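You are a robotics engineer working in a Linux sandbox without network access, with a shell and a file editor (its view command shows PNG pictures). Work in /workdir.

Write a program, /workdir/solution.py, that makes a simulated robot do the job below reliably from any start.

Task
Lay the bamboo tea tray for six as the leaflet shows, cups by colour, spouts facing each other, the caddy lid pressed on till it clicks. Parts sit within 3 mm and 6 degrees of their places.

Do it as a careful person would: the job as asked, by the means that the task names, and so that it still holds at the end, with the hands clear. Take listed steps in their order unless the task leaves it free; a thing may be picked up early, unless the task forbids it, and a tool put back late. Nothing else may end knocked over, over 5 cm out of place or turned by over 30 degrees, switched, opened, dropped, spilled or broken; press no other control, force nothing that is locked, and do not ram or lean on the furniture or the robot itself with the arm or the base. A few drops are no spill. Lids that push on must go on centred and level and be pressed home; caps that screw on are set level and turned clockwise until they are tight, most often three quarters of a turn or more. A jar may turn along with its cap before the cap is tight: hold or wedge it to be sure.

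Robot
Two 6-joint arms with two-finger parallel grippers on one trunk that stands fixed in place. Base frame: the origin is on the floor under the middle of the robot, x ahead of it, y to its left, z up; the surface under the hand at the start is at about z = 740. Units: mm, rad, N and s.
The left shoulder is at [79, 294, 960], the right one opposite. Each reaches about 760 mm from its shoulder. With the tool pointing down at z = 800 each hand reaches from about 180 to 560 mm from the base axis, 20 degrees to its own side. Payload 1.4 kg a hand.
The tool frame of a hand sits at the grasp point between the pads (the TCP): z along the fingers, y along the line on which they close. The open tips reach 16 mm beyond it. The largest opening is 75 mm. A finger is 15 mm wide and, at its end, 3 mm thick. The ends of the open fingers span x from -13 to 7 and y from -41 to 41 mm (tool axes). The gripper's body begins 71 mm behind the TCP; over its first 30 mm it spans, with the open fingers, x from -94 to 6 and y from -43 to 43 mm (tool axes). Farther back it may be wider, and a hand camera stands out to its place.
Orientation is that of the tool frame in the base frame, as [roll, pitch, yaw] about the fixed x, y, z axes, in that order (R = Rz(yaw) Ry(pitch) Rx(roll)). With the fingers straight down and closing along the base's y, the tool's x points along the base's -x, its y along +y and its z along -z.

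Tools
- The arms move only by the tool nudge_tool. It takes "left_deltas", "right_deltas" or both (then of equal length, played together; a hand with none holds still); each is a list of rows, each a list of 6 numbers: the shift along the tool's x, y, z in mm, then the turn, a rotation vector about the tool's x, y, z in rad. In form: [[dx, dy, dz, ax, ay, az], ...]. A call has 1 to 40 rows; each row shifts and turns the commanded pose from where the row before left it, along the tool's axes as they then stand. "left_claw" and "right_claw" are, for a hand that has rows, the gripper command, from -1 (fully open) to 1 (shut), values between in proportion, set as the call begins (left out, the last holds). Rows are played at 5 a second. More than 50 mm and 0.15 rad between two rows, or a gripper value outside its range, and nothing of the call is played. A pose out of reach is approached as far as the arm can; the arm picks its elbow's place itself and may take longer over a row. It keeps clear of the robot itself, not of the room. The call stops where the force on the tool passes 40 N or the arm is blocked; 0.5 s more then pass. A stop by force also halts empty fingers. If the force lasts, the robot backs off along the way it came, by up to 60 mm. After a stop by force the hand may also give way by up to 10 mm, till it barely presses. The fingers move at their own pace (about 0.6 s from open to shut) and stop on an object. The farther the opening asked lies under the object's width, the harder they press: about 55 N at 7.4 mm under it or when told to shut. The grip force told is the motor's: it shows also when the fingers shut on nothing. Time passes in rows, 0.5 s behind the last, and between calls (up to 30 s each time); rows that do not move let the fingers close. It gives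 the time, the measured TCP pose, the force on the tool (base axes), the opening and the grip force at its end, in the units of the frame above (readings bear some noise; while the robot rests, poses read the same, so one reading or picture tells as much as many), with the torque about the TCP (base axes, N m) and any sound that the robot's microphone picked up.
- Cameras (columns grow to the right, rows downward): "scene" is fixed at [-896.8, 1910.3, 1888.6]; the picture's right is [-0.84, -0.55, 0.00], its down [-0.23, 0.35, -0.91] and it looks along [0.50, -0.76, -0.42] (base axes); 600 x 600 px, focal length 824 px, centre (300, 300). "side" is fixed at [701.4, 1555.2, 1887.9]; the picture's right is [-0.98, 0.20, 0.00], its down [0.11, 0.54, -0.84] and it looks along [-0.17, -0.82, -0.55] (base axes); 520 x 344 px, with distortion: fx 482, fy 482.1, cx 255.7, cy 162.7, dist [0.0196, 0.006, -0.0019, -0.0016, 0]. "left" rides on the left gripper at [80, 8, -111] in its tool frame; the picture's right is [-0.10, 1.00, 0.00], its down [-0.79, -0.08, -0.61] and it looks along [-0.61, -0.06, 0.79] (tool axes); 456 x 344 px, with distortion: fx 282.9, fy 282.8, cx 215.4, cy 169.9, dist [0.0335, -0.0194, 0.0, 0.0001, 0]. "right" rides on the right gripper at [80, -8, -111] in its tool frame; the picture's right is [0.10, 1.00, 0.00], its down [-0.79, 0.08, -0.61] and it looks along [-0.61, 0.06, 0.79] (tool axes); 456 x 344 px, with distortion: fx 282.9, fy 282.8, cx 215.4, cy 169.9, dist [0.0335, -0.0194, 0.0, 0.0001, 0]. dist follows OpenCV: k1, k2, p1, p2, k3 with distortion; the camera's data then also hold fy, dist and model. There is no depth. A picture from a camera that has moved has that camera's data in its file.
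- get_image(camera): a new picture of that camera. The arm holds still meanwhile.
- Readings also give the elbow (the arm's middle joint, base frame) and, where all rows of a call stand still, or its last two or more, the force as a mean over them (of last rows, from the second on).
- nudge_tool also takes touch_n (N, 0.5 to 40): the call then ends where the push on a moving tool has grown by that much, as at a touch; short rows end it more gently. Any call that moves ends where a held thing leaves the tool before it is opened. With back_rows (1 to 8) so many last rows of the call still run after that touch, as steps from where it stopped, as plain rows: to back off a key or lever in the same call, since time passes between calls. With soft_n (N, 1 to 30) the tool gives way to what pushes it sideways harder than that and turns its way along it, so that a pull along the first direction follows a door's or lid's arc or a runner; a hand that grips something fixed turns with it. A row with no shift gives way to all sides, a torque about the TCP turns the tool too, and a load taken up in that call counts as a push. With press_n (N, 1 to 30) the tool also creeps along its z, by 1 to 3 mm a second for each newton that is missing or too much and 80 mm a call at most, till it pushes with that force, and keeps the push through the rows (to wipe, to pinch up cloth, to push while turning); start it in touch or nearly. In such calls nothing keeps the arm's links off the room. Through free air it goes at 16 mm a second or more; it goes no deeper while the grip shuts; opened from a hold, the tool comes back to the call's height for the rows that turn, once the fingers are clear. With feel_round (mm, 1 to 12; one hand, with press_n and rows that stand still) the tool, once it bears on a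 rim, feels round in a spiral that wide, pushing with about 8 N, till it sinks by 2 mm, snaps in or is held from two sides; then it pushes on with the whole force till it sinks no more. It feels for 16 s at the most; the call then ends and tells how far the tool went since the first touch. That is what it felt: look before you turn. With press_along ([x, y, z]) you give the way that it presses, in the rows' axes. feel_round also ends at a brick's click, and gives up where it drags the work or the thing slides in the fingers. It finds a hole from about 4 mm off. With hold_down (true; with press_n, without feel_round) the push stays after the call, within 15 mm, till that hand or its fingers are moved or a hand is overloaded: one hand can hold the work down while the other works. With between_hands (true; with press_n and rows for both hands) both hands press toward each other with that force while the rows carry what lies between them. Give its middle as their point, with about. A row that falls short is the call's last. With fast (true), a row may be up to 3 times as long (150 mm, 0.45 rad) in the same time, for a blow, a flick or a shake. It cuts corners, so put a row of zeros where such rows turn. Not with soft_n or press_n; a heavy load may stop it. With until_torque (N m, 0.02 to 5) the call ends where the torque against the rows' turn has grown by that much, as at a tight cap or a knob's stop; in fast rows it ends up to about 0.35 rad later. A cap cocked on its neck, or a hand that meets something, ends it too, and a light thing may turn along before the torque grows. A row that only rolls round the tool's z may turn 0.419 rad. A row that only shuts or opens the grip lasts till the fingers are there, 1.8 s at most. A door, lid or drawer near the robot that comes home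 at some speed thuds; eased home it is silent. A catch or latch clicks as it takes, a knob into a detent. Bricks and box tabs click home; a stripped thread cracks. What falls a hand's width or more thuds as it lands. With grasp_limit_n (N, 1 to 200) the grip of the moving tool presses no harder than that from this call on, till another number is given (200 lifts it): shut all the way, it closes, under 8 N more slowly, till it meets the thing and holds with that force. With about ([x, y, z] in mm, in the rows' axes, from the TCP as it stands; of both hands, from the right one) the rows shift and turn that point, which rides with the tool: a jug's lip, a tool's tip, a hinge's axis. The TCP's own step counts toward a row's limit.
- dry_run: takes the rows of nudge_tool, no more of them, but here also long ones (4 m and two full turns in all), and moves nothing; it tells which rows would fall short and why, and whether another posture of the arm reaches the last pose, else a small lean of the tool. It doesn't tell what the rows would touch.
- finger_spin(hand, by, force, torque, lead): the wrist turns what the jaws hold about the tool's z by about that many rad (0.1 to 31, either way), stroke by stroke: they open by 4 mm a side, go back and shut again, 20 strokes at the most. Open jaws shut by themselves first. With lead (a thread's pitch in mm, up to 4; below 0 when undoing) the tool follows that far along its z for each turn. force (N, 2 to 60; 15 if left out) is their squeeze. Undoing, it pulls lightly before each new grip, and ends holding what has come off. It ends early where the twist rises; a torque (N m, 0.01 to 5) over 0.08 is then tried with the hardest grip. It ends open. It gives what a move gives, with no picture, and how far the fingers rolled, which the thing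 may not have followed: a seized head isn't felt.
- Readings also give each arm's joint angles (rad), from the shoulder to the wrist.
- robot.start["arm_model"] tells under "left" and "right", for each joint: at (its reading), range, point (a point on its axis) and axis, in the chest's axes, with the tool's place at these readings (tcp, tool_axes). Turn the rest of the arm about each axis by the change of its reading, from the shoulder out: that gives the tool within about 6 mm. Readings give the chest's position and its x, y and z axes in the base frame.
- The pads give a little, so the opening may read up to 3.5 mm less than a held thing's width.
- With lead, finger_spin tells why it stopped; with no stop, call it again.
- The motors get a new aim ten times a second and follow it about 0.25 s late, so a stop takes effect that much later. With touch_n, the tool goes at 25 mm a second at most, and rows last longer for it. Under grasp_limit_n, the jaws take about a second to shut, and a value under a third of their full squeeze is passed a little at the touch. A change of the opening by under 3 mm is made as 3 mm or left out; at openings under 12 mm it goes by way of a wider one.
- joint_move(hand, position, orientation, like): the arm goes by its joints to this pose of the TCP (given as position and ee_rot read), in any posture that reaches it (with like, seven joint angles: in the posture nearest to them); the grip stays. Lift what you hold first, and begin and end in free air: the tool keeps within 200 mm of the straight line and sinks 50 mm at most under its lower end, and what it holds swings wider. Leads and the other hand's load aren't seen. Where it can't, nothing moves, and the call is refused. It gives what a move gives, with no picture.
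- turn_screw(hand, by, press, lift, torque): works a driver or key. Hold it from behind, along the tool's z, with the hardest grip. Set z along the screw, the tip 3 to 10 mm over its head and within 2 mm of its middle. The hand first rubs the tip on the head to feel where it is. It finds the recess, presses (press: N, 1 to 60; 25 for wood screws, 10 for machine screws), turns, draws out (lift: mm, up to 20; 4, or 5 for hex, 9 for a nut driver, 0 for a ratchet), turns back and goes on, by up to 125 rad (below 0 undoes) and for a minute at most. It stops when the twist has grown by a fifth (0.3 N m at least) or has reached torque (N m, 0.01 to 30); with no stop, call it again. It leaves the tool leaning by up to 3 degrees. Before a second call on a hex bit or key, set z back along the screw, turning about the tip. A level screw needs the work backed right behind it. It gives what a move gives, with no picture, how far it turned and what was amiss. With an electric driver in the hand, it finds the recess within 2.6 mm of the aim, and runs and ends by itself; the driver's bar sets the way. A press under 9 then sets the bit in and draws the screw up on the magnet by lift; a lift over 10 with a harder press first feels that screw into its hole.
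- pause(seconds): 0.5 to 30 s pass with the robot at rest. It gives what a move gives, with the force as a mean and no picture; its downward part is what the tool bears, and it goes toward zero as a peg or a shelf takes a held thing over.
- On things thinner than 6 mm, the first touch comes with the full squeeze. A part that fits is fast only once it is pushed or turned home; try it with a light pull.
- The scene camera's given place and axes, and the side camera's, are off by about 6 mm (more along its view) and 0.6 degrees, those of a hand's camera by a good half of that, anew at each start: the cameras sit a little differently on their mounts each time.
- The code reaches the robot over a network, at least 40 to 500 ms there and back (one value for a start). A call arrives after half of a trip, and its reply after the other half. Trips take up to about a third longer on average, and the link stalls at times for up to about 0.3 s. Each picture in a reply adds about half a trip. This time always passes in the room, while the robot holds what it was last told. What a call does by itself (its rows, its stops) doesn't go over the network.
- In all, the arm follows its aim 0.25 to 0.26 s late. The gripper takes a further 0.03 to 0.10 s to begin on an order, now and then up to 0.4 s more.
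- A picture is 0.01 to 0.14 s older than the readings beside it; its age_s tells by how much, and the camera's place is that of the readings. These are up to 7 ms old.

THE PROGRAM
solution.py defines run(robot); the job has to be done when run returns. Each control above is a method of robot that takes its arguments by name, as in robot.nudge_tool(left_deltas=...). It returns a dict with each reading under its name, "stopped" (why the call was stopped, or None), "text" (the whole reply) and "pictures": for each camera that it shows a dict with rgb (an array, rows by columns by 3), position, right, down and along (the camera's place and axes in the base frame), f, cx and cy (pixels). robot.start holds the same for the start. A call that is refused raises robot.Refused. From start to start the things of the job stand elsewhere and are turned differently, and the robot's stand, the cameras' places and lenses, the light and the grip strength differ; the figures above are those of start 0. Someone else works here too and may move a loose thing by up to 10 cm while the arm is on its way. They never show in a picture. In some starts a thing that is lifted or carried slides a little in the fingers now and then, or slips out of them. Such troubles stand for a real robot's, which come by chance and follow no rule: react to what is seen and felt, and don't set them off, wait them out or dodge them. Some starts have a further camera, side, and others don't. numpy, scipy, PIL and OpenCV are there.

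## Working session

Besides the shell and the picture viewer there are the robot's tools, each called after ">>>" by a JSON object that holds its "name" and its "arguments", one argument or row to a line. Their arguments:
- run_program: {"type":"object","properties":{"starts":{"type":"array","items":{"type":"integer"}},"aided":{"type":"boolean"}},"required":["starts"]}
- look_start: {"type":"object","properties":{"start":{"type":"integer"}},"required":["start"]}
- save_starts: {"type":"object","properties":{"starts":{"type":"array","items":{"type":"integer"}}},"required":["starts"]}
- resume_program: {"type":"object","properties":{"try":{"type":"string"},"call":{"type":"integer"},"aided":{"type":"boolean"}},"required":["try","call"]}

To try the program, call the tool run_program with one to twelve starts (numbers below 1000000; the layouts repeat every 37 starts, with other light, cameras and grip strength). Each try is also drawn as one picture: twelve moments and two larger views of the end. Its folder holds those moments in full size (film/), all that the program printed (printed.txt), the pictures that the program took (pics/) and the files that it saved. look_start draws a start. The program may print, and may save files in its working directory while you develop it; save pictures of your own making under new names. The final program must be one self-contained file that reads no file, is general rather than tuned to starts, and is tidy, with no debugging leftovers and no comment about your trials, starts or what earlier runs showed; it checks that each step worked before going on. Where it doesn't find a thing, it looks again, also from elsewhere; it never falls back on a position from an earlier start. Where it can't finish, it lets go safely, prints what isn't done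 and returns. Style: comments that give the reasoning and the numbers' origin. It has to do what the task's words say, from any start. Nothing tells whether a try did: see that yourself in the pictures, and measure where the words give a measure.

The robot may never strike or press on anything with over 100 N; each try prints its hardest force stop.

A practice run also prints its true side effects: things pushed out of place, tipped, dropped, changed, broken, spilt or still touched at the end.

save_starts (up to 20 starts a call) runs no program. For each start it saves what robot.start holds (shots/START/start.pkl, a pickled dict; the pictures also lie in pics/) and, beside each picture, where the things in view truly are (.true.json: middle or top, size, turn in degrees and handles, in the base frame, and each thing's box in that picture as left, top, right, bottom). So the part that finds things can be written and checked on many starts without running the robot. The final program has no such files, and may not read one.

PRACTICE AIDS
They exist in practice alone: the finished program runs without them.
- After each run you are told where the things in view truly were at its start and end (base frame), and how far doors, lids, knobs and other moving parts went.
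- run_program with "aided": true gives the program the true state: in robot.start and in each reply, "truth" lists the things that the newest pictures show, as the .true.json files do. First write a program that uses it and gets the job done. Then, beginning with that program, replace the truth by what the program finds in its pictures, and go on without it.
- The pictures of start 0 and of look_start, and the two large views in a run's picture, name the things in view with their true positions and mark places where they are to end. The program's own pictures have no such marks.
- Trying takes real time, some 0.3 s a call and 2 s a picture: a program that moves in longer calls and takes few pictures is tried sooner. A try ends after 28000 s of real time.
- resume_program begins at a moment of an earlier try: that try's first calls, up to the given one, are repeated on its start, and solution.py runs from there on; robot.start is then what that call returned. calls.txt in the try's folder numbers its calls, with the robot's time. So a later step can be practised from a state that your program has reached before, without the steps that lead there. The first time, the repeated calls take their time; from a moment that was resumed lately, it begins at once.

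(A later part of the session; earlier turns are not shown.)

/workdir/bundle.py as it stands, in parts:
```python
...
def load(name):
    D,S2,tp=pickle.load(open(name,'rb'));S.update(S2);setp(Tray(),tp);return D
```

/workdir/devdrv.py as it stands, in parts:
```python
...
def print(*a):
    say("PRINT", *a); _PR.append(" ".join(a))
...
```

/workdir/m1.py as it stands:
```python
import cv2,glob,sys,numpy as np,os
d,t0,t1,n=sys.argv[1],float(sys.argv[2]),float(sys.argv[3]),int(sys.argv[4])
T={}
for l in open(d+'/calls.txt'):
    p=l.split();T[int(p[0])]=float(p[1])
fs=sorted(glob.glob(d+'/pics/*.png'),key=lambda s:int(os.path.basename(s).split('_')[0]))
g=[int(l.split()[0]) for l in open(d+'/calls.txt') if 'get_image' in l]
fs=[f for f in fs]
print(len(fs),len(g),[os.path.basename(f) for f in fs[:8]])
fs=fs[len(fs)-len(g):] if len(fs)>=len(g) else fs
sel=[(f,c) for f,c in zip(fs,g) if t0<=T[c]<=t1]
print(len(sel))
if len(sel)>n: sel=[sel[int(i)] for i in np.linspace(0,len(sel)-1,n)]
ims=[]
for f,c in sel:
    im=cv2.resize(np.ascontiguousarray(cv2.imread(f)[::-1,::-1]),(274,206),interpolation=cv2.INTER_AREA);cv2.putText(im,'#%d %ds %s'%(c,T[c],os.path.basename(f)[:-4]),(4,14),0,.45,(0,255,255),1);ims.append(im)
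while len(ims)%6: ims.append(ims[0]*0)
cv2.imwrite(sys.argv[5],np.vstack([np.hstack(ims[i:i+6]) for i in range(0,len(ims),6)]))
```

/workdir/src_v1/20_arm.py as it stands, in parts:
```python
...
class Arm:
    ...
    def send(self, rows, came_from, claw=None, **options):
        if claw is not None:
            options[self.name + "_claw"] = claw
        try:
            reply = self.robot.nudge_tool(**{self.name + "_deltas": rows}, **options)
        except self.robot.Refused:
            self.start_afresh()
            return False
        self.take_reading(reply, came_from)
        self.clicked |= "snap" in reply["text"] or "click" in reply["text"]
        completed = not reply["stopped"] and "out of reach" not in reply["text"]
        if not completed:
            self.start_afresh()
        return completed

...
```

View /workdir/v/m1.png

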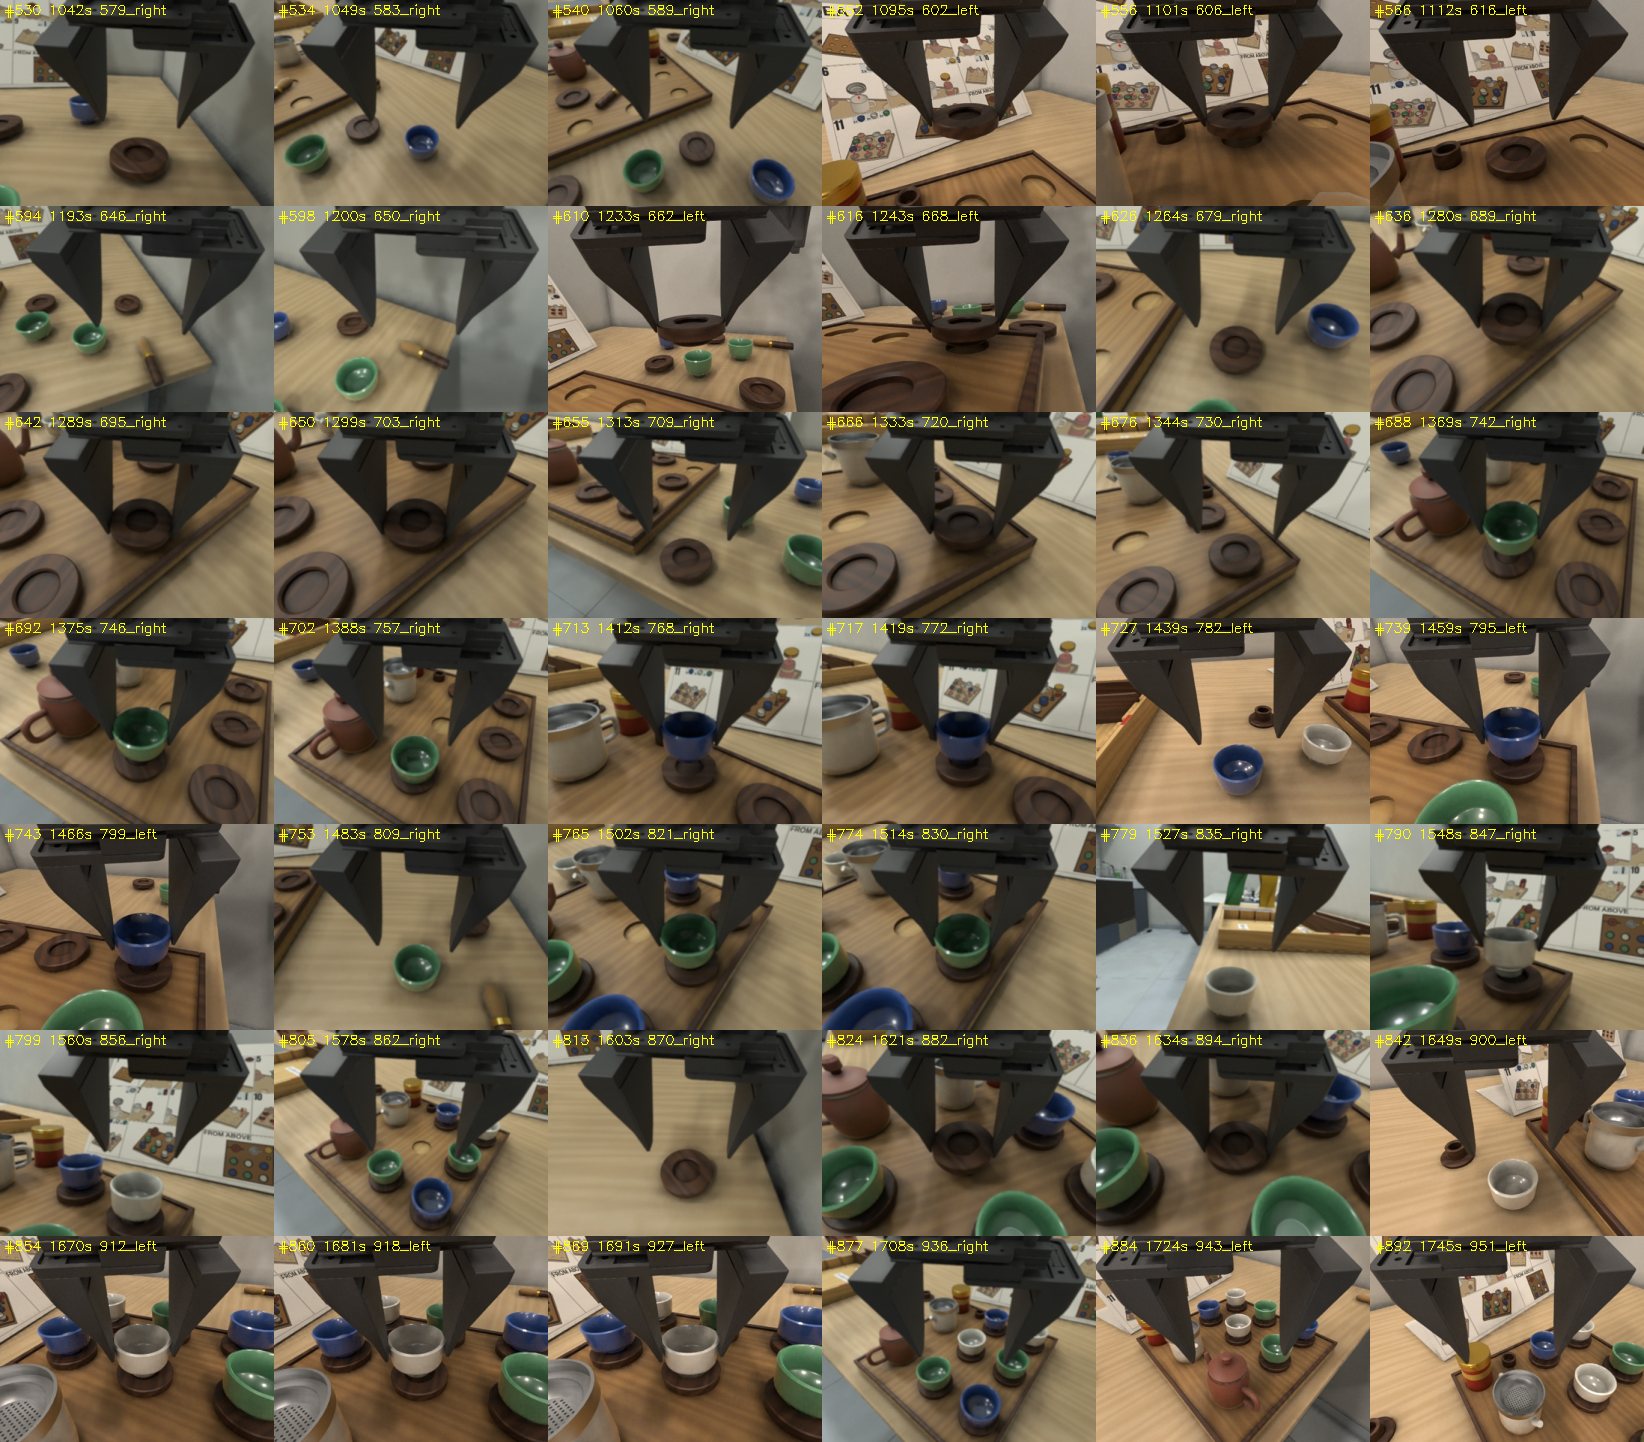

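View /workdir/v/m2.png

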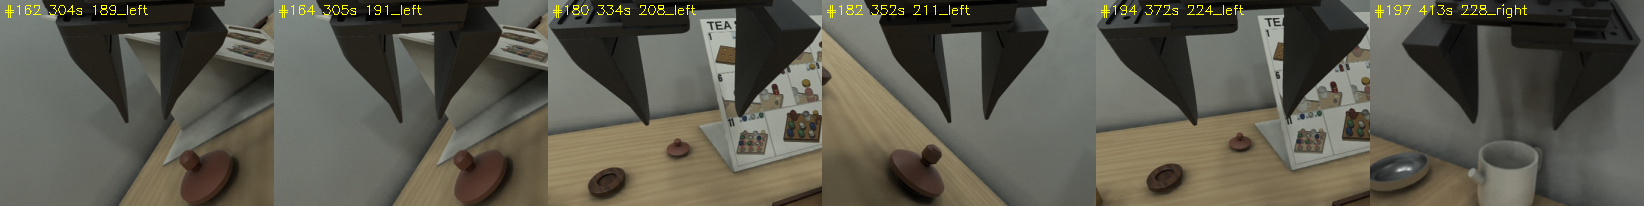

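```bash
cd /workdir; sed -n 1375,1720p solution.py; cat plansim.py | head -60; grep -n -A3 '"brush"' solution.py | sed -n 1,30p
```

```text
MOTOR_AHEAD, MOTOR_RADIUS = 65.0, 45.0  # a motor stands out from the wrist in the arm's plane, whatever the roll


class Room:
    FAR = 830.0  # no hand reaches a thing beyond this x
    WALL = 18.0  # the wall stands this far beyond the table's right end
    ORGANISER = 60.0  # height of the box at the left
    LEAFLET, SLANT = 212.0, 0.52  # half its width, and how far it leans back (fitted to its corners in pictures)
    TRUNK = 30.0  # the robot's own front, above its platform
    ARM_BASES = np.array([(60, 300, 1015, 72), (60, -300, 1015, 72)], float)
    OTHER_ARM = 290.0  # the parked arm keeps beyond this distance from the middle

    def __init__(self, tray):
        self.tray = tray
        holder = Thing("holder", HOLDER, pose([*Tray.HOLDER, Tray.DECK]), (0.01,) * 6, tray=tray)
        self.things = [tray, holder]
        self.mishaps = []  # (arm, tool's pose, weight) where something has not worked

    def measure(self, pictures):
        """Find the table's edges, the organiser and the leaflet by their colours."""
        pitch = 4.0
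        xs, ys = np.arange(100, 960, pitch, np.float32), np.arange(-760, 700, pitch, np.float32)

        def shares(colour):
            tinted, weight = tint_map(pictures, colour, xs, ys, TABLE)
            return np.float32((tinted + 0.0005) / (weight + 0.001))

        grey, wood, bamboo = shares("grey") - 0.5, shares("table"), shares("bamboo")
        middle, beside = (xs > 280) & (xs < 640), ys > self.tray.pose()[1, 3] + 220
        self.right = ys[np.cumsum(grey[middle].sum(0)[ys < -350]).argmax()] + pitch / 2
        self.near = xs[np.cumsum(grey[:, abs(ys) < 350].sum(1)[xs < 400]).argmax()] + pitch / 2
        self.left = ys[beside][np.cumsum((wood - bamboo)[middle].sum(0)[beside]).argmax()]
        # The leaflet's foot is a white strip with bare table before and beside it.
        grey[(xs < self.near + 40)[:, None] | (ys < self.right + 8)] = -0.5
        grid = np.stack(np.meshgrid(np.arange(-24, 25), np.arange(-64, 65), [0], indexing="ij"), -1)[:, :, 0] * pitch
        trials = []
        for yaw in np.arange(-0.36, 0.37, 0.03):
            behind, across, _ = (grid @ rot([0, 0, yaw])).T
            strip = (np.abs(behind - 10) < 10) & (np.abs(across) < self.LEAFLET)
            template = np.float32(2 * strip) - ((behind > -12) & (behind < 20) & (np.abs(across) < self.LEAFLET + 30))
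            _, score, _, (column, row) = cv2.minMaxLoc(cv2.matchTemplate(grey, template.T, cv2.TM_CCORR))
            trials.append((score, upright([xs[row + 24], ys[column + 64], TABLE], yaw)))
        self.leaflet = max(trials, key=lambda trial: trial[0])[1]

    def standing(self):
        return [thing for thing in self.things[1:] if not thing.hand]

    def named(self, name):
        return [thing for thing in self.things if thing.name == name]

    def area(self):
        return self.near - 40, self.FAR, self.right - 40, self.left + 40

    def floor_under(self, point):
        return TABLE + Tray.DECK * (self.beside_tray(point) < 0)

    def at_recess(self, point):
        place = apply(inverse(self.tray.pose()), point)
        return any(math.dist(place[:2], recess[:2]) < 20 for recess in Tray.RECESSES)

    def top_under(self, point, radius=0.0):
        columns = self.columns()
        under = np.hypot(*(columns[:, :2] - point[:2]).T) < columns[:, 3] + radius
        return columns[under, 2].max(initial=self.floor_under(point))

    def beside_tray(self, points):
        """How far these points are outside the tray's outline; below zero within it."""
        return (np.abs(apply(inverse(self.tray.pose()), points)[..., :2]) - Tray.HALF).max(-1)

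    def inland(self, points):
        """How far these points are from the table's edges, the organiser and the leaflet; below zero beyond them."""
        (x, y, _), (behind, across, _) = points.T, apply(inverse(self.leaflet), points).T
        leaflet = np.maximum(-behind, np.abs(across) - self.LEAFLET)
        return np.min([x - self.near, self.FAR - x, y - self.right, self.left - y, leaflet], axis=0).T

    def bears(self, place, margin=0.0):
        """Whether there is table under this pose, or the tray's deck if it is at that height, with a margin."""
        point = place[:3, 3]
        if point[2] > TABLE + Tray.FLOOR / 2:
            return self.beside_tray(point) < -margin
        return min(self.inland(point), self.beside_tray(point)) > margin

    def holds_up(self, thing):
        """Whether a thing could rest in its pose: over the table, and touching it or something else."""
        there = thing.pose()
        return (self.inland(apply(there, thing.shape.middle)) > 2
                and self.gaps(thing.shape.balls(there), self.columns(but=[thing])).min() < 5)

    def settle(self, thing, there, spread):
        """Note where a thing stands; over the tray it goes along with that."""
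        thing.move(there, spread, tray=self.tray if self.beside_tray(apply(there, thing.shape.middle)) < 0 else None)

    def columns(self, but=(), berth=0.0):
        """Upright cylinders (x, y, top, radius) round all that stands about, wider by `berth` for loose things."""
        return np.vstack([self.ARM_BASES] + [thing.shape.columns(thing.pose()) + [0, 0, 0, 0 if thing.tray else berth]
                                             for thing in self.standing() if thing not in but])

    def gaps(self, balls, columns, low=0):
        """Each sphere's distance from all else; the first `low` ones may come right down to the table or the deck."""
        x, y, z, radius = balls.T
        under = z - radius - TABLE
        columns = columns[np.hypot(*(columns[:, :2] - balls[0, :2]).T) < 260]
        apart = np.hypot(x[:, None] - columns[:, 0], y[:, None] - columns[:, 1]) - radius[:, None] - columns[:, 3]
        things = np.maximum(apart, under[:, None] + TABLE - columns[:, 2]).min(1, initial=np.inf)
        beside_tray = self.beside_tray(balls[:, :3]) - radius
        over_deck = beside_tray + 2 * radius < -Tray.RIM_WIDTH
        may_sink = (np.arange(len(balls)) < low) & (under > np.where(over_deck, Tray.DECK, 0) - 1)
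        tray = np.where(may_sink & over_deck, np.inf, np.maximum(beside_tray, under - Tray.RIM))
        behind, across, _ = apply(inverse(self.leaflet), balls[:, :3]).T
        before = (z - TABLE) * math.sin(self.SLANT) - behind * math.cos(self.SLANT)
        leaflet = np.maximum(before, np.abs(across) - self.LEAFLET) - radius
        robot = np.minimum((np.abs(balls[:, :3]) - PLATFORM).max(1), x - self.TRUNK) - radius
        return np.min([things, tray, leaflet, robot, np.where(may_sink, np.inf, under),
                       y - radius - self.right + self.WALL,
                       np.maximum(self.left - y - radius, under - self.ORGANISER)], axis=0)

    def clearance(self, arm, tool, width, columns, low=False, held=None):
        """How far the hand, with what it holds, keeps from all else.

        If `low`, the fingers may be at the table, and so may the camera's spheres: that leaves it 7 mm."""
        fingers = finger_balls(round(width))
        balls = np.vstack([fingers, HAND_BALLS])
        balls[:, :3] = apply(tool, balls[:, :3])
        wrist, fingers_way = apply(tool, WRIST_IN_TOOL), tool[:3, 2]
        outward = (wrist - arm.base) * [1, 1, 0]
        ahead = UP * (fingers_way @ outward) - outward * fingers_way[2]
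        balls = np.vstack([balls, [*wrist + MOTOR_AHEAD * ahead / np.linalg.norm(ahead), MOTOR_RADIUS]]
                          + ([held.shape.balls(held.pose(tool))] if held else []))
        gaps = self.gaps(balls, columns, len(fingers) + 2 if low else 0)
        return np.minimum(gaps, arm.sign * balls[:, 1] - balls[:, 3] + self.OTHER_ARM).min()

    def misgivings(self, arm, tool):
        """The cost of going where this arm has had a mishap, the higher if it is in the same heading."""
        return sum(weight * (2.5 if math.cos(heading_of(tool) - heading_of(other)) > 0.9 else 1)
                   for whose, other, weight in self.mishaps if whose is arm and flat_distance(tool, other) < 60)


@functools.lru_cache
def finger_balls(width):
    return Fingers(width).balls()


# ---------------------------------------------------------------------------
# Planning: which arm holds a part how, so that it can both take it and set it down.
# ---------------------------------------------------------------------------

# The jaws stay level, so the tilt at which a standing part is taken is the one at which it is set down.
# The farthest parts leave few steep tilts between the arm's reach and the camera's meeting the table.
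TILTS = np.array([-0.3, -0.15, 0, 0.1, 0.2, 0.3, 0.4, 0.5, 0.6, 0.68, 0.75, 0.8, *np.arange(0.84, 1.12, 0.03), 1.2])
HEADINGS = np.arange(48) * 2 * math.pi / 48  # counted from the part's own x
PLAY = 7.0  # room between each open finger and the part
HOVER = 45.0  # least height above a grasp from which the part is looked at
APPROACH = 15.0  # height above a seat's mouth at which a part is set straight
SAFE_LEVEL = TABLE + 125  # for the TCP: the tips are above the brush, and so above anything moved unseen
AWKWARD = 4.0  # above this cost, setting the part down on the way is considered
DEAD_END = 100.0  # the cost of a spot from which no way leads on
FAR_OFF = 690.0  # from an arm's base; level jaws reach little farther
FALLEN = 0.3  # a part that leans more is taken across its axis and stood up
ON_SIDE, LAYING = 1.55, 15.0  # the lean at which a part is laid on its side, and the cost of having to do that

# `grasp` is the tool's pose for taking the part and `heading` its heading for setting it down:
# in its seat, or else on `spot`, where it may be let go leaning ahead by `lean`.
Move = namedtuple("Move", "cost arm grasp heading spot lean", defaults=(None, None, None, None, 0.0))


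def cheapest(moves):
    return min(moves, key=lambda move: move.cost, default=Move(np.inf))


def opening_for(kind):
    return min(OPENING, kind.width + 2 * PLAY)


def hover_for(kind):
    return max(HOVER, kind.shape.height - kind.tips + 15)


def grasp_pose(kind, there, heading, tilt):
    """The tool's pose for holding a part that stands `there`, with its axis through the middle of the pads.

    The steepest tilts serve the farthest parts; a wide one is then held nearer the tips, to spare the arm's reach."""
    ahead = np.interp(tilt, [-0.3, 0, 0.35, 0.8, 0.9], [-4, 1, 7, 7, 7 + kind.width / 10])
    height = 16.6 * math.cos(tilt) + 5 * abs(math.sin(tilt)) - 5  # over the pads' middle, 5 above the fingertips
    middle = apply(there, UP * (kind.tips + 5)) + UP * height
    return tool_pose(middle - [ahead * math.cos(heading), ahead * math.sin(heading), 0], heading, tilt)


def grip_on(part):
    """The tool's pose in the frame of the part that it holds."""
    return inverse(part.pose(np.eye(4)))


def holding(part, there, heading, lean=0.0):
    """The tool's pose that has the held part standing `there`, or tipped ahead by `lean` and resting on that level."""
    grip = grip_on(part)
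    tool = upright(there[:3, 3], heading - heading_of(grip)) @ grip
    if lean:
        tool = about(apply(there, part.shape.middle), lean * tool[:3, 1]) @ tool
        tool = shifted(tool, (there[2, 3] - part.shape.lowest(part.pose(tool))) * UP)
    return tool


def obstacles(room, part, there, with_tubes=True):
    """What the hand has to keep clear of when it holds the part in this pose."""
    columns = room.columns(but=[part])
    # What the part sits in lies right under the fingertips by design.
    columns = columns[np.hypot(*(columns[:, :2] - there[:2, 3]).T) > 8]
    own = part.shape.columns(there)
    return np.vstack([columns, own[own[:, 3] < 7]]) if with_tubes and part.shape.tubes else columns


def sight_past_platform(eye, point):
    """By how much the line of sight to a point passes before the platform's edge."""
    return point[0] + (eye[0] - point[0]) * max(PLATFORM[2] - point[2], 0) / (eye[2] - point[2]) - PLATFORM[0]


def tool_cost(room, arm, tool, kind, columns, depth=0.0):
    """How awkward it is to hold a part from this pose, `depth` down in a seat; infinite if it can't be done."""
    q = arm.joints(inverse(arm.footing()) @ tool)
    spare = min((q - JOINT_LOW).min(), (JOINT_HIGH - q).min())
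    if spare < 0.02 or not arm.reaches(shifted(tool, max(hover_for(kind), depth + APPROACH) * UP)):
        return np.inf
    widths = [opening_for(kind)] + [arm.width] * bool(arm.holds)
    gap = min(room.clearance(arm, tool, width, columns, low=True) for width in widths)
    hidden = max(0, 20 - sight_past_platform(apply(tool, arm.told_mount[:3, 3]) + HOVER * UP, tool[:3, 3]))
    # A tilted camera sees the table badly; a nearly straight elbow and a turned wrist steer badly.
    posture = 0.25 * q[5] ** 2 + 0.5 * q[4] ** 2 + 10 * max(0, 0.45 - spare) ** 2 + 40 * max(0, 0.85 - q[2]) ** 2
    view = 3 * (tilt_of(tool) - 0.1) ** 2 + (hidden / 20) ** 2
    return posture + view + 12 / gap ** 1.5 + room.misgivings(arm, tool) if gap > 1 else np.inf


def grasp_costs(room, arm, part, there, depth=0.0, with_tubes=True):
    """The cost of holding the part `there`, for each tilt and heading."""
    kind, columns, headings = KINDS[part.name], obstacles(room, part, there, with_tubes), HEADINGS + yaw_of(there)
    costs = np.array([[tool_cost(room, arm, grasp_pose(kind, there, heading, tilt), kind, columns, depth)
                       for heading in headings] for tilt in TILTS])
    # The fingers meet a part that leans toward one of them at different heights.
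    return costs + 30 * (there[1, 2] * np.cos(headings) - there[0, 2] * np.sin(headings)) ** 2


def held_costs(room, part, there, depth=0.0, lean=0.0):
    """The same for a part that stays in the fingers as it is now, so that only the heading is free."""
    columns = obstacles(room, part, there, with_tubes=False)
    costs = [tool_cost(room, part.hand, holding(part, there, heading, lean), KINDS[part.name], columns, depth)
             for heading in HEADINGS + yaw_of(there)]
    return np.tile(costs, (len(TILTS), 1))


def best_move(arm, part, pick_costs, put_costs, there):
    """The cheapest pair of grasps for bringing the part `there`; one with a spout is held alike at both ends."""
    if part.shape.tubes:
        i, j = np.unravel_index((pick_costs + put_costs).argmin(), pick_costs.shape)
        k = j
    else:
        i = (pick_costs.min(1) + put_costs.min(1)).argmin()
        j, k = pick_costs[i].argmin(), put_costs[i].argmin()
    grasp = grasp_pose(KINDS[part.name], part.pose(), HEADINGS[j] + yaw_of(part.pose()), TILTS[i])
    return Move(pick_costs[i, j] + put_costs[i, k], arm, grasp, HEADINGS[k] + yaw_of(there))


def free_spots(room, part, on_deck):
    """Bare places on the table, and if asked on the tray's deck, spread out, the roomiest first."""
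    tray, columns = room.tray.pose(), room.columns(but=[part])
    grid = [upright([x, y, TABLE]) for x in range(220, 700, 20) for y in range(-420, 421, 20)]
    # The flat stretches of the deck between the recesses.
    grid += [upright(apply(tray, [x, y, Tray.DECK])) for x in (-46, 46) for y in (-56, 26) if on_deck]
    rooms = [((np.hypot(*(columns[:, :2] - spot[:2, 3]).T) - columns[:, 3]).min(), spot)
             for spot in grid if room.bears(spot, part.shape.radius + 15)]
    spots = []
    for free, spot in sorted(rooms, key=lambda entry: -entry[0]):
        if free > part.shape.extent + 8 and all(flat_distance(spot, other) > 70 for other in spots):
            spots.append(spot)
    return spots


def by_way_of_spot(room, part, spots, pick_costs, put_costs, lean):
    """The first leg of the cheapest way by a spot where the part is set down and taken anew, by either arm.

    The costs are given for each arm. If no way leads on to the seat, any spot that can be reached is named."""
    ways = []
    for spot in spots:
        costs = {arm: grasp_costs(room, arm, part, spot, with_tubes=False) for arm in {*put_costs, *pick_costs}}
        down = {part.hand: held_costs(room, part, spot, lean=lean)} if part.hand else costs
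        for turn in range(0, len(HEADINGS), 2) if part.shape.tubes else [0]:
            there = spot @ upright(ORIGIN, HEADINGS[turn])
            first = cheapest(best_move(arm, part, cost, np.roll(down[arm], -turn, axis=1), there)
                             for arm, cost in pick_costs.items())
            onward = cheapest(best_move(arm, part, np.roll(costs[arm], -turn, axis=1), cost, there)
                              for arm, cost in put_costs.items())
            ways.append(first._replace(cost=first.cost + min(onward.cost, DEAD_END) + 1, spot=there, lean=lean))
    return cheapest(ways)


def leans_for(shape):
    """The leans at which a part may be let go: those from which it rocks back onto its foot, and then on its side."""
    leans, (radii, heights) = np.arange(0, 1.56, 0.02), shape.profile.T
    middles = (np.outer(np.sin(leans), radii) + np.outer(np.cos(leans), shape.middle[2] - heights)).max(1)
    limit = leans[(np.diff(middles, append=0) < 0).argmax()] - 0.14  # it falls over once its middle stops rising
    return [0.0] + [sign * lean for lean in (limit / 3, 2 * limit / 3, limit, ON_SIDE) for sign in (1, -1)]


def stretching_move(room, arms, lid):
    """A grasp for the teapot's lid where it lies too far off for level jaws.

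    Rolling the wrist swings the camera up from the table, so the hand can point farther out. The knob's bevels suit
    sloping jaws. It is taken by the pads' low corners, with the lower finger resting on the lid's dome."""
    kind, there = KINDS[lid.name], lid.pose()
    knob, columns, moves = apply(there, (kind.tips + 5) * UP), obstacles(room, lid, there), []
    for arm in arms if min(flat_distance(there, pose(arm.base)) for arm in arms) > FAR_OFF else []:
        bearing = math.atan2(*(knob - arm.base)[1::-1])
        for roll, tilt, side in itertools.product(np.arange(0.5, 1.05, 0.05), np.arange(1, 1.25, 0.01), (1, -1)):
            tool = tool_pose(knob, bearing - 0.2 * side, tilt) @ upright(ORIGIN, roll * side) @ pose([-4, 0, -12])
            moves.append(Move(tool_cost(room, arm, tool, kind, columns) + 8 * roll ** 2, arm, tool))
    return cheapest(moves)


def height_of(balls, tool):
    return (apply(tool, balls[:, :3])[:, 2] - balls[:, 3]).min()


@functools.cache
def grips_across(name):
    """The tool's poses in a part's frame for holding it across its axis, from any side and at any tilt.

    Each comes with how far the fingertips reach past the axis, and with the cost of standing the part up from it."""
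    kind, grips = KINDS[name], []
    for lower, tilt in itertools.product((0, 10, 20), np.arange(-31, 32) / 10):
        pads = kind.tips + 5 - lower
        if lower and (pads < 15 or abs(2 * np.interp(pads, *kind.shape.outside.T[::-1]) - kind.width) > 5):
            continue
        reach = np.clip(pads - 6, 5, 11)
        grip = tool_pose(pads * UP, 0, tilt) @ pose([2, 0, reach - 16.6])
        for lean in leans_for(kind.shape):
            # Near the table, the gripper's body bounds the tilt one way and the camera the other.
            tipped = about(ORIGIN, [0, lean, 0])
            if -0.92 < tilt - lean < 1.05 and height_of(HAND_BALLS, tipped @ grip) > kind.shape.lowest(tipped) + 2:
                cost = lower / 15 + 3 * (tilt - lean - 0.1) ** 2 + 4 * abs(lean) + LAYING * (abs(lean) == ON_SIDE)
                grips += [(upright(ORIGIN, heading) @ grip, reach, cost) for heading in HEADINGS]
                break
    return grips


def righting_move(room, arms, part, there, limit=np.inf):
    """A grasp for a part that has fallen over, from which the wrist can stand it up; it has to cost under `limit`.

    Where there is none, one is named for laying it down in a better direction."""
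from rep import *
import sys,time
LAY=pickle.load(open('layouts.pkl','rb'))
class Sim(Job):
    def note(s,*a): s.log.append(' '.join(str(x) for x in a))
    def clear_doubts(s):
        for t in s.room.standing(): t.doubted=False
    def search(s,*a): return False
    def drive(s,arm,goal,width=None):
        if width is not None and not arm.holds: arm.width=width
        w=route(s.room,arm,goal,arm.width);arm.q=arm.goal=w[-1]
    def pick(s,part,m):
        a=m.arm;k=KINDS[part.name];s.n+=1
        if m.cost>5 or tilt_of(m.grasp)>.7 or (m.spot is not None and part.name!='brush'): s.note('%s%s c%.0f t%.2f e%.2f%s'%(part.name,part.pose()[:2,3].round().astype(int),m.cost,tilt_of(m.grasp),a.reading_for(m.grasp)[2],' via' if m.spot is not None else ''))
        s.travel(a,raised(a,m.grasp,m.grasp[2,3]+hover_for(k)),opening_for(k))
        a.q=a.goal=a.reading_for(m.grasp);a.width=k.width;part.move(part.pose(),IN_HAND,hand=a);a.holds=part;s.up(a)
    def draw_near(s,part,m):
        a=m.arm;s.note('DRAW %s c%.1f t%.2f q%s'%(part.pose()[:2,3].round(),m.cost,tilt_of(m.grasp),a.reading_for(m.grasp).round(2)))
        s.travel(a,raised(a,m.grasp,m.grasp[2,3]+HOVER),0);a.q=a.goal=a.reading_for(shifted(m.grasp,m.draw));s.room.settle(part,shifted(part.pose(),m.draw),SEEN);s.up(a)
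    def up(s,a): a.q=a.goal=a.reading_for(raised(a,a.aim(),a.aim()[2,3]+HOVER))
    def put(s,part,m,there,h):
        a=m.arm;tool=holding(part,there,m.heading,m.lean);s.travel(a,shifted(tool,h*UP));a.q=a.goal=a.reading_for(tool)
        p=part.pose();a.holds=None;s.room.settle(part,upright(there[:3,3],yaw_of(p)),SEEN);a.width=min(75,a.width+12);s.up(a)
    def set_down(s,part,m): s.put(part,m,m.spot,APPROACH)
    def insert(s,part,m,seat): s.put(part,m,seat.pose(),seat.depth+APPROACH)
    def press(s,seat): return True
def sim(l,mod=None):
    j=Sim(FakeRobot());restore(j,pickle.loads(pickle.dumps(LAY[l])));j.log=[];j.n=0
    if mod: mod(j)
    t0=time.time();j.work()
    if j.undone(): j.note('|| again');j.work()
    print(l,'moves',j.n,'UNDONE' if j.undone() else 'ok',[s.name for s in j.undone()] or '','; '.join(j.log),'%.0fs'%(time.time()-t0),flush=True)
    return j
if __name__=='__main__':
    for l in map(int,sys.argv[1:]):
        if l in LAY: sim(l)
689:    "brush": Kind(BRUSH, "walnut", 1, [(21, 9)], 34, 18),
690-    "brush stand": Kind(BRUSH_STAND, "walnut", 1, [(4, 23)], 8, 27.5),
691-    "stand": Kind(STAND, "walnut", 6, [(13, 28)], 8.2, 56),
692-    "green cup": Kind(CUP, "green", 2, [(14, 21), (35, 24)], 24, 50),
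--
1322:    return name != "brush" or any((one.shows(pixels) * one.tint("gold", pixels)).max() > 0.5 for one, pixels in views)
1323-
1324-
1325-def locate(pictures, thing, room):
--
1917:        return [shifted(stand.pose(), 5 * UP) for stand in self.room.named("brush stand") if "brush" in self.missing()]
1918-
1919-    def find_missing(self, pictures):
1920-        """Add the missing parts that these pictures show standing on the table, and return them."""
--
1922:        wanted = {name: count for name, count in self.missing().items() if name != "brush"}
1923-        room.things += find_parts(pictures, wanted, room) if wanted else []
1924-        for place in self.brush_places():
1925:            brush = Thing("brush", BRUSH, place, (1.5, 1.5, 0.5, 0.04, 0.04, 0.1))
1926-            views = best_views(pictures, brush, room.things)
1927-            fit(views, [brush], [brush.error], FINE, room.things)
1928-            if borne_out(views, brush, room.things) > 0.3:
--
2060:        if name == "brush":
2061-            for stand in room.named("brush stand"):  # it may have been moved along with that
2062-                place = stand.pose()[:3, 3]
2063-                if not self.examine(stand):
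--
2392:    brush = seat("brush", (*Tray.HOLDER, Tray.FLOOR), 21.1, 0.85)
2393-    stands = [seat("stand", recess, sunk, 1.75) for recess in recesses[3:]]
```

```bash
cd /workdir; python3 m1.py runs/046_start349 700 830 12 v/m1.png; python3 m1.py runs/046_start349 1113 1232 12 v/m2.png; python3 -c "
import cv2,numpy as np
cv2.imwrite('v/m3.png',np.vstack([cv2.imread('v/m1.png'),cv2.imread('v/m2.png')]))"; sed -n '395,436p;566,600p' runs/046_start349/calls.txt | tr '\n' ';' | sed 's/nudge_tool/n/g;s/get_image/IMG/g'
```

```text
271 267 ['000_scene.png', '000_left.png', '000_right.png', '000_side.png', '001_left.png', '002_right.png', '005_left.png', '008_left.png']
8
271 267 ['000_scene.png', '000_left.png', '000_right.png', '000_side.png', '001_left.png', '002_right.png', '005_left.png', '008_left.png']
7
395 700.5 s n;396 700.5 s IMG;397 702.1 s n;398 704.1 s n;399 728.6 s n;400 728.7 s IMG;401 730.8 s n;402 732.0 s n;403 732.8 s n;404 733.8 s n;405 734.8 s n;406 735.6 s n;407 736.4 s n;408 737.4 s n;409 739.4 s n;410 739.5 s IMG;411 763.5 s n;412 767.6 s n;413 767.6 s IMG;414 771.4 s n;415 772.6 s n;416 773.8 s n;417 775.0 s n;418 776.2 s n;419 777.4 s n;420 778.4 s n;421 779.8 s n;422 781.8 s n;423 785.4 s n;424 785.5 s IMG;425 788.3 s n;426 814.4 s n;427 814.4 s IMG;428 817.0 s n;429 818.2 s n;430 819.2 s n;431 820.2 s n;432 821.0 s n;433 821.8 s n;434 822.8 s n;435 824.8 s n;436 824.9 s IMG;566 1112.5 s IMG;567 1118.7 s n;568 1123.6 s n;569 1123.7 s IMG;570 1127.4 s n;571 1130.2 s n;572 1133.0 s n;573 1135.8 s n;574 1137.0 s n;575 1138.2 s n;576 1139.3 s n;577 1140.1 s n;578 1140.9 s n;579 1141.7 s n;580 1142.5 s n;581 1143.3 s n;582 1144.8 s n;583 1146.8 s n;584 1180.2 s n;585 1180.4 s IMG;586 1182.7 s n;587 1183.8 s n;588 1184.8 s n;589 1185.8 s n;590 1186.8 s n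;591 1187.8 s n;592 1189.9 s n;593 1193.1 s n;594 1193.2 s IMG;595 1196.1 s n;596 1196.2 s IMG;597 1200.6 s n;598 1200.7 s IMG;599 1201.8 s pause;600 1201.9 s IMG;
```

View /workdir/v/m3.png

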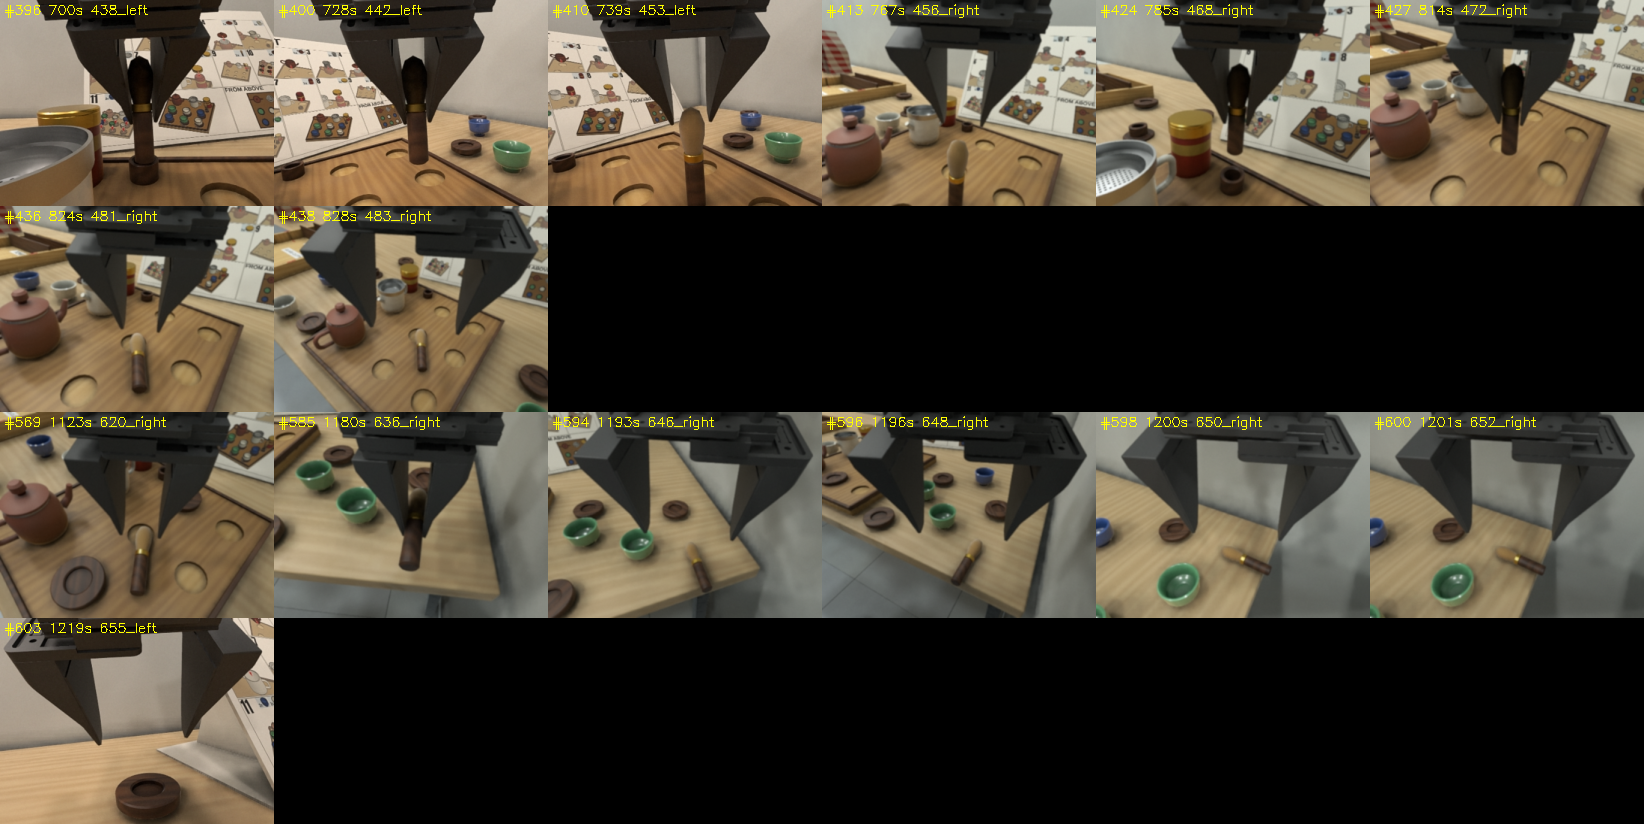

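```bash
cd /workdir; sed -n 1716,1775p solution.py; python3 - <<'E'
import json,glob,numpy as np
M=np.array([[0.10,1.0,0.0],[-0.79,0.08,-0.61],[-0.61,0.06,0.79]])
for n in '332 344 348 353 366 374 384 401 415 426 438 442 453 456 468 472 481 620 636 646'.split():
    f=glob.glob('runs/046_start349/pics/%s_*.json'%n)[0];j=json.load(open(f));j=j.get('camera',j)
    left='left' in f;m=M.copy()
    if left: m[0,0]*=-1;m[1,1]*=-1;m[2,1]*=-1
    C=np.array([j['right'],j['down'],j['along']]);R=C.T@np.linalg.inv(m).T;p=np.array(j['position'])-R@[80,8 if left else -8,-111]
    print(n,'L' if left else 'R',p.round(),'tilt %.2f'%np.arccos(-R[2,2]/np.linalg.norm(R[:,2])),'dir %.2f'%np.arctan2(R[1,2],R[0,2]),'jaw slope %.2f'%R[2,1])
E
```

```text
def righting_move(room, arms, part, there, limit=np.inf):
    """A grasp for a part that has fallen over, from which the wrist can stand it up; it has to cost under `limit`.

    Where there is none, one is named for laying it down in a better direction."""
    kind, columns, floor = KINDS[part.name], obstacles(room, part, there), part.shape.lowest(there)
    best = Move(limit)
    for grip, reach, cost in grips_across(part.name):
        # The hand comes straight down, so the jaws' line may slope only by what their play allows.
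        _, slope, down = there[2, :3] @ grip[:3, :3]
        if cost < best.cost and abs(slope) < 0.39 and down < -0.5:
            lift = max(0, floor + 1.5 - height_of(finger_balls(round(opening_for(kind))), there @ grip))
            tool, cost = shifted(there @ grip, lift * UP), cost + 12 * slope ** 2 + lift / 3
            # Lifted off the floor, the fingertips still have to pass the axis; that of an upturned part rises to them.
            for arm in arms if reach - lift > (3 if there[2, 2] > -0.9 else -2) else []:
                best = cheapest([best, Move(cost + tool_cost(room, arm, tool, kind, columns), arm, tool)])
    return best if best.arm else Move(np.inf)


def laying_move(room, arms, part, spots, lean):
    """Where to lay the held part on its side so that it can be stood up from there, if that can be had."""
    best = Move(np.inf)
    moves = [Move(cost, part.hand, None, heading, spot, lean) for spot in spots
             for heading, cost in zip(HEADINGS[::2], held_costs(room, part, spot, lean=lean)[0, ::2]) if cost < np.inf]
    for move in sorted(moves, key=lambda move: move.cost)[:60]:
        lying = part.pose(holding(part, move.spot, move.heading, lean))
        onward = righting_move(room, arms, part, lying, min(LAYING, best.cost - move.cost))
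        best = cheapest([best, move._replace(cost=move.cost + min(onward.cost, DEAD_END))])
    return best


def raised(arm, tool, level):
    """The pose straight above this one at the level, or as near to it as the arm reaches."""
    for rise in np.arange(level - tool[2, 3], 0, -10):
        if arm.reaches(shifted(tool, rise * UP)):
            return shifted(tool, rise * UP)
    return tool


def route(room, arm, goal, width):
    """Joint readings for a way up, across and down to the goal that keeps 20 mm from everything if it can.

    A part is carried no higher than need be, and stays at that level over the goal for a look."""
    start, held, ways = arm.aim(), arm.holds, []
    columns, levels = room.columns(), SAFE_LEVEL + np.array([0, 25, 50])
    if held:
        columns = room.columns(berth=30)
        levels = TABLE + np.array([45, 60, 75, 90, 110, 130, 160]) + start[2, 3] - held.shape.lowest(held.pose(start))
    for level in [0] * (flat_distance(start, goal) < 30) + list(levels):
        ends = raised(arm, start, level), raised(arm, goal, level)
        first, last = (arm.reading_for(end) for end in ends)
        # An arch of the shoulder lifts the hand and draws it in, away from the wall and the leaflet.
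        for arch in (0.0, 0.2, 0.4):
            def at(share):
                lift = arch * math.sin(math.pi * share) * np.array([0, -1, 0, 1, 0, 0])
                return np.clip(first + share * (last - first) + lift, JOINT_LOW - 0.1, JOINT_HIGH + 0.05)

            joints = np.array([at(share) for share in np.linspace(0, 1, 21)])
            tools = [arm.tool_at(q) for q in joints]
            gaps = np.array([room.clearance(arm, tool, width, columns, held=held) for tool in tools])
332 L [584. 228. 873.] tilt 0.66 dir -0.14 jaw slope 0.03
344 L [568.   9. 907.] tilt 0.66 dir 0.07 jaw slope -0.01
348 L [572.   9. 838.] tilt 0.55 dir 0.07 jaw slope -0.01
353 L [571.   9. 837.] tilt 0.55 dir 0.07 jaw slope -0.01
366 L [568.  10. 837.] tilt 0.56 dir 0.07 jaw slope -0.01
374 L [571.   8. 830.] tilt 0.62 dir 0.05 jaw slope -0.03
384 L [565.   8. 837.] tilt 0.72 dir 0.05 jaw slope -0.03
401 L [567.   9. 832.] tilt 0.73 dir 0.05 jaw slope -0.04
415 L [568.  10. 836.] tilt 0.72 dir 0.07 jaw slope -0.03
426 L [567.  10. 836.] tilt 0.85 dir 0.07 jaw slope -0.03
438 L [570.   9. 832.] tilt 0.83 dir 0.06 jaw slope -0.04
442 L [406. -90. 873.] tilt 0.84 dir -0.56 jaw slope -0.01
453 L [407. -89. 861.] tilt 0.83 dir -0.57 jaw slope -0.01
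456 R [405. -82. 881.] tilt 0.61 dir 0.54 jaw slope 0.03
468 R [573.  16. 850.] tilt 0.62 dir 0.53 jaw slope 0.02
472 R [411. -82. 866.] tilt 0.36 dir 0.51 jaw slope 0.00
481 R [411. -82. 854.] tilt 0.36 dir 0.49 jaw slope -0.00
620 R [428. -67. 842.] tilt 0.04 dir 0.89 jaw slope 0.01
636 R [ 311. -420.  817.] tilt 0.04 dir -0.33 jaw slope -0.01
646 R [ 280. -390.  880.] tilt 0.20 dir -0.46 jaw slope -0.00
```

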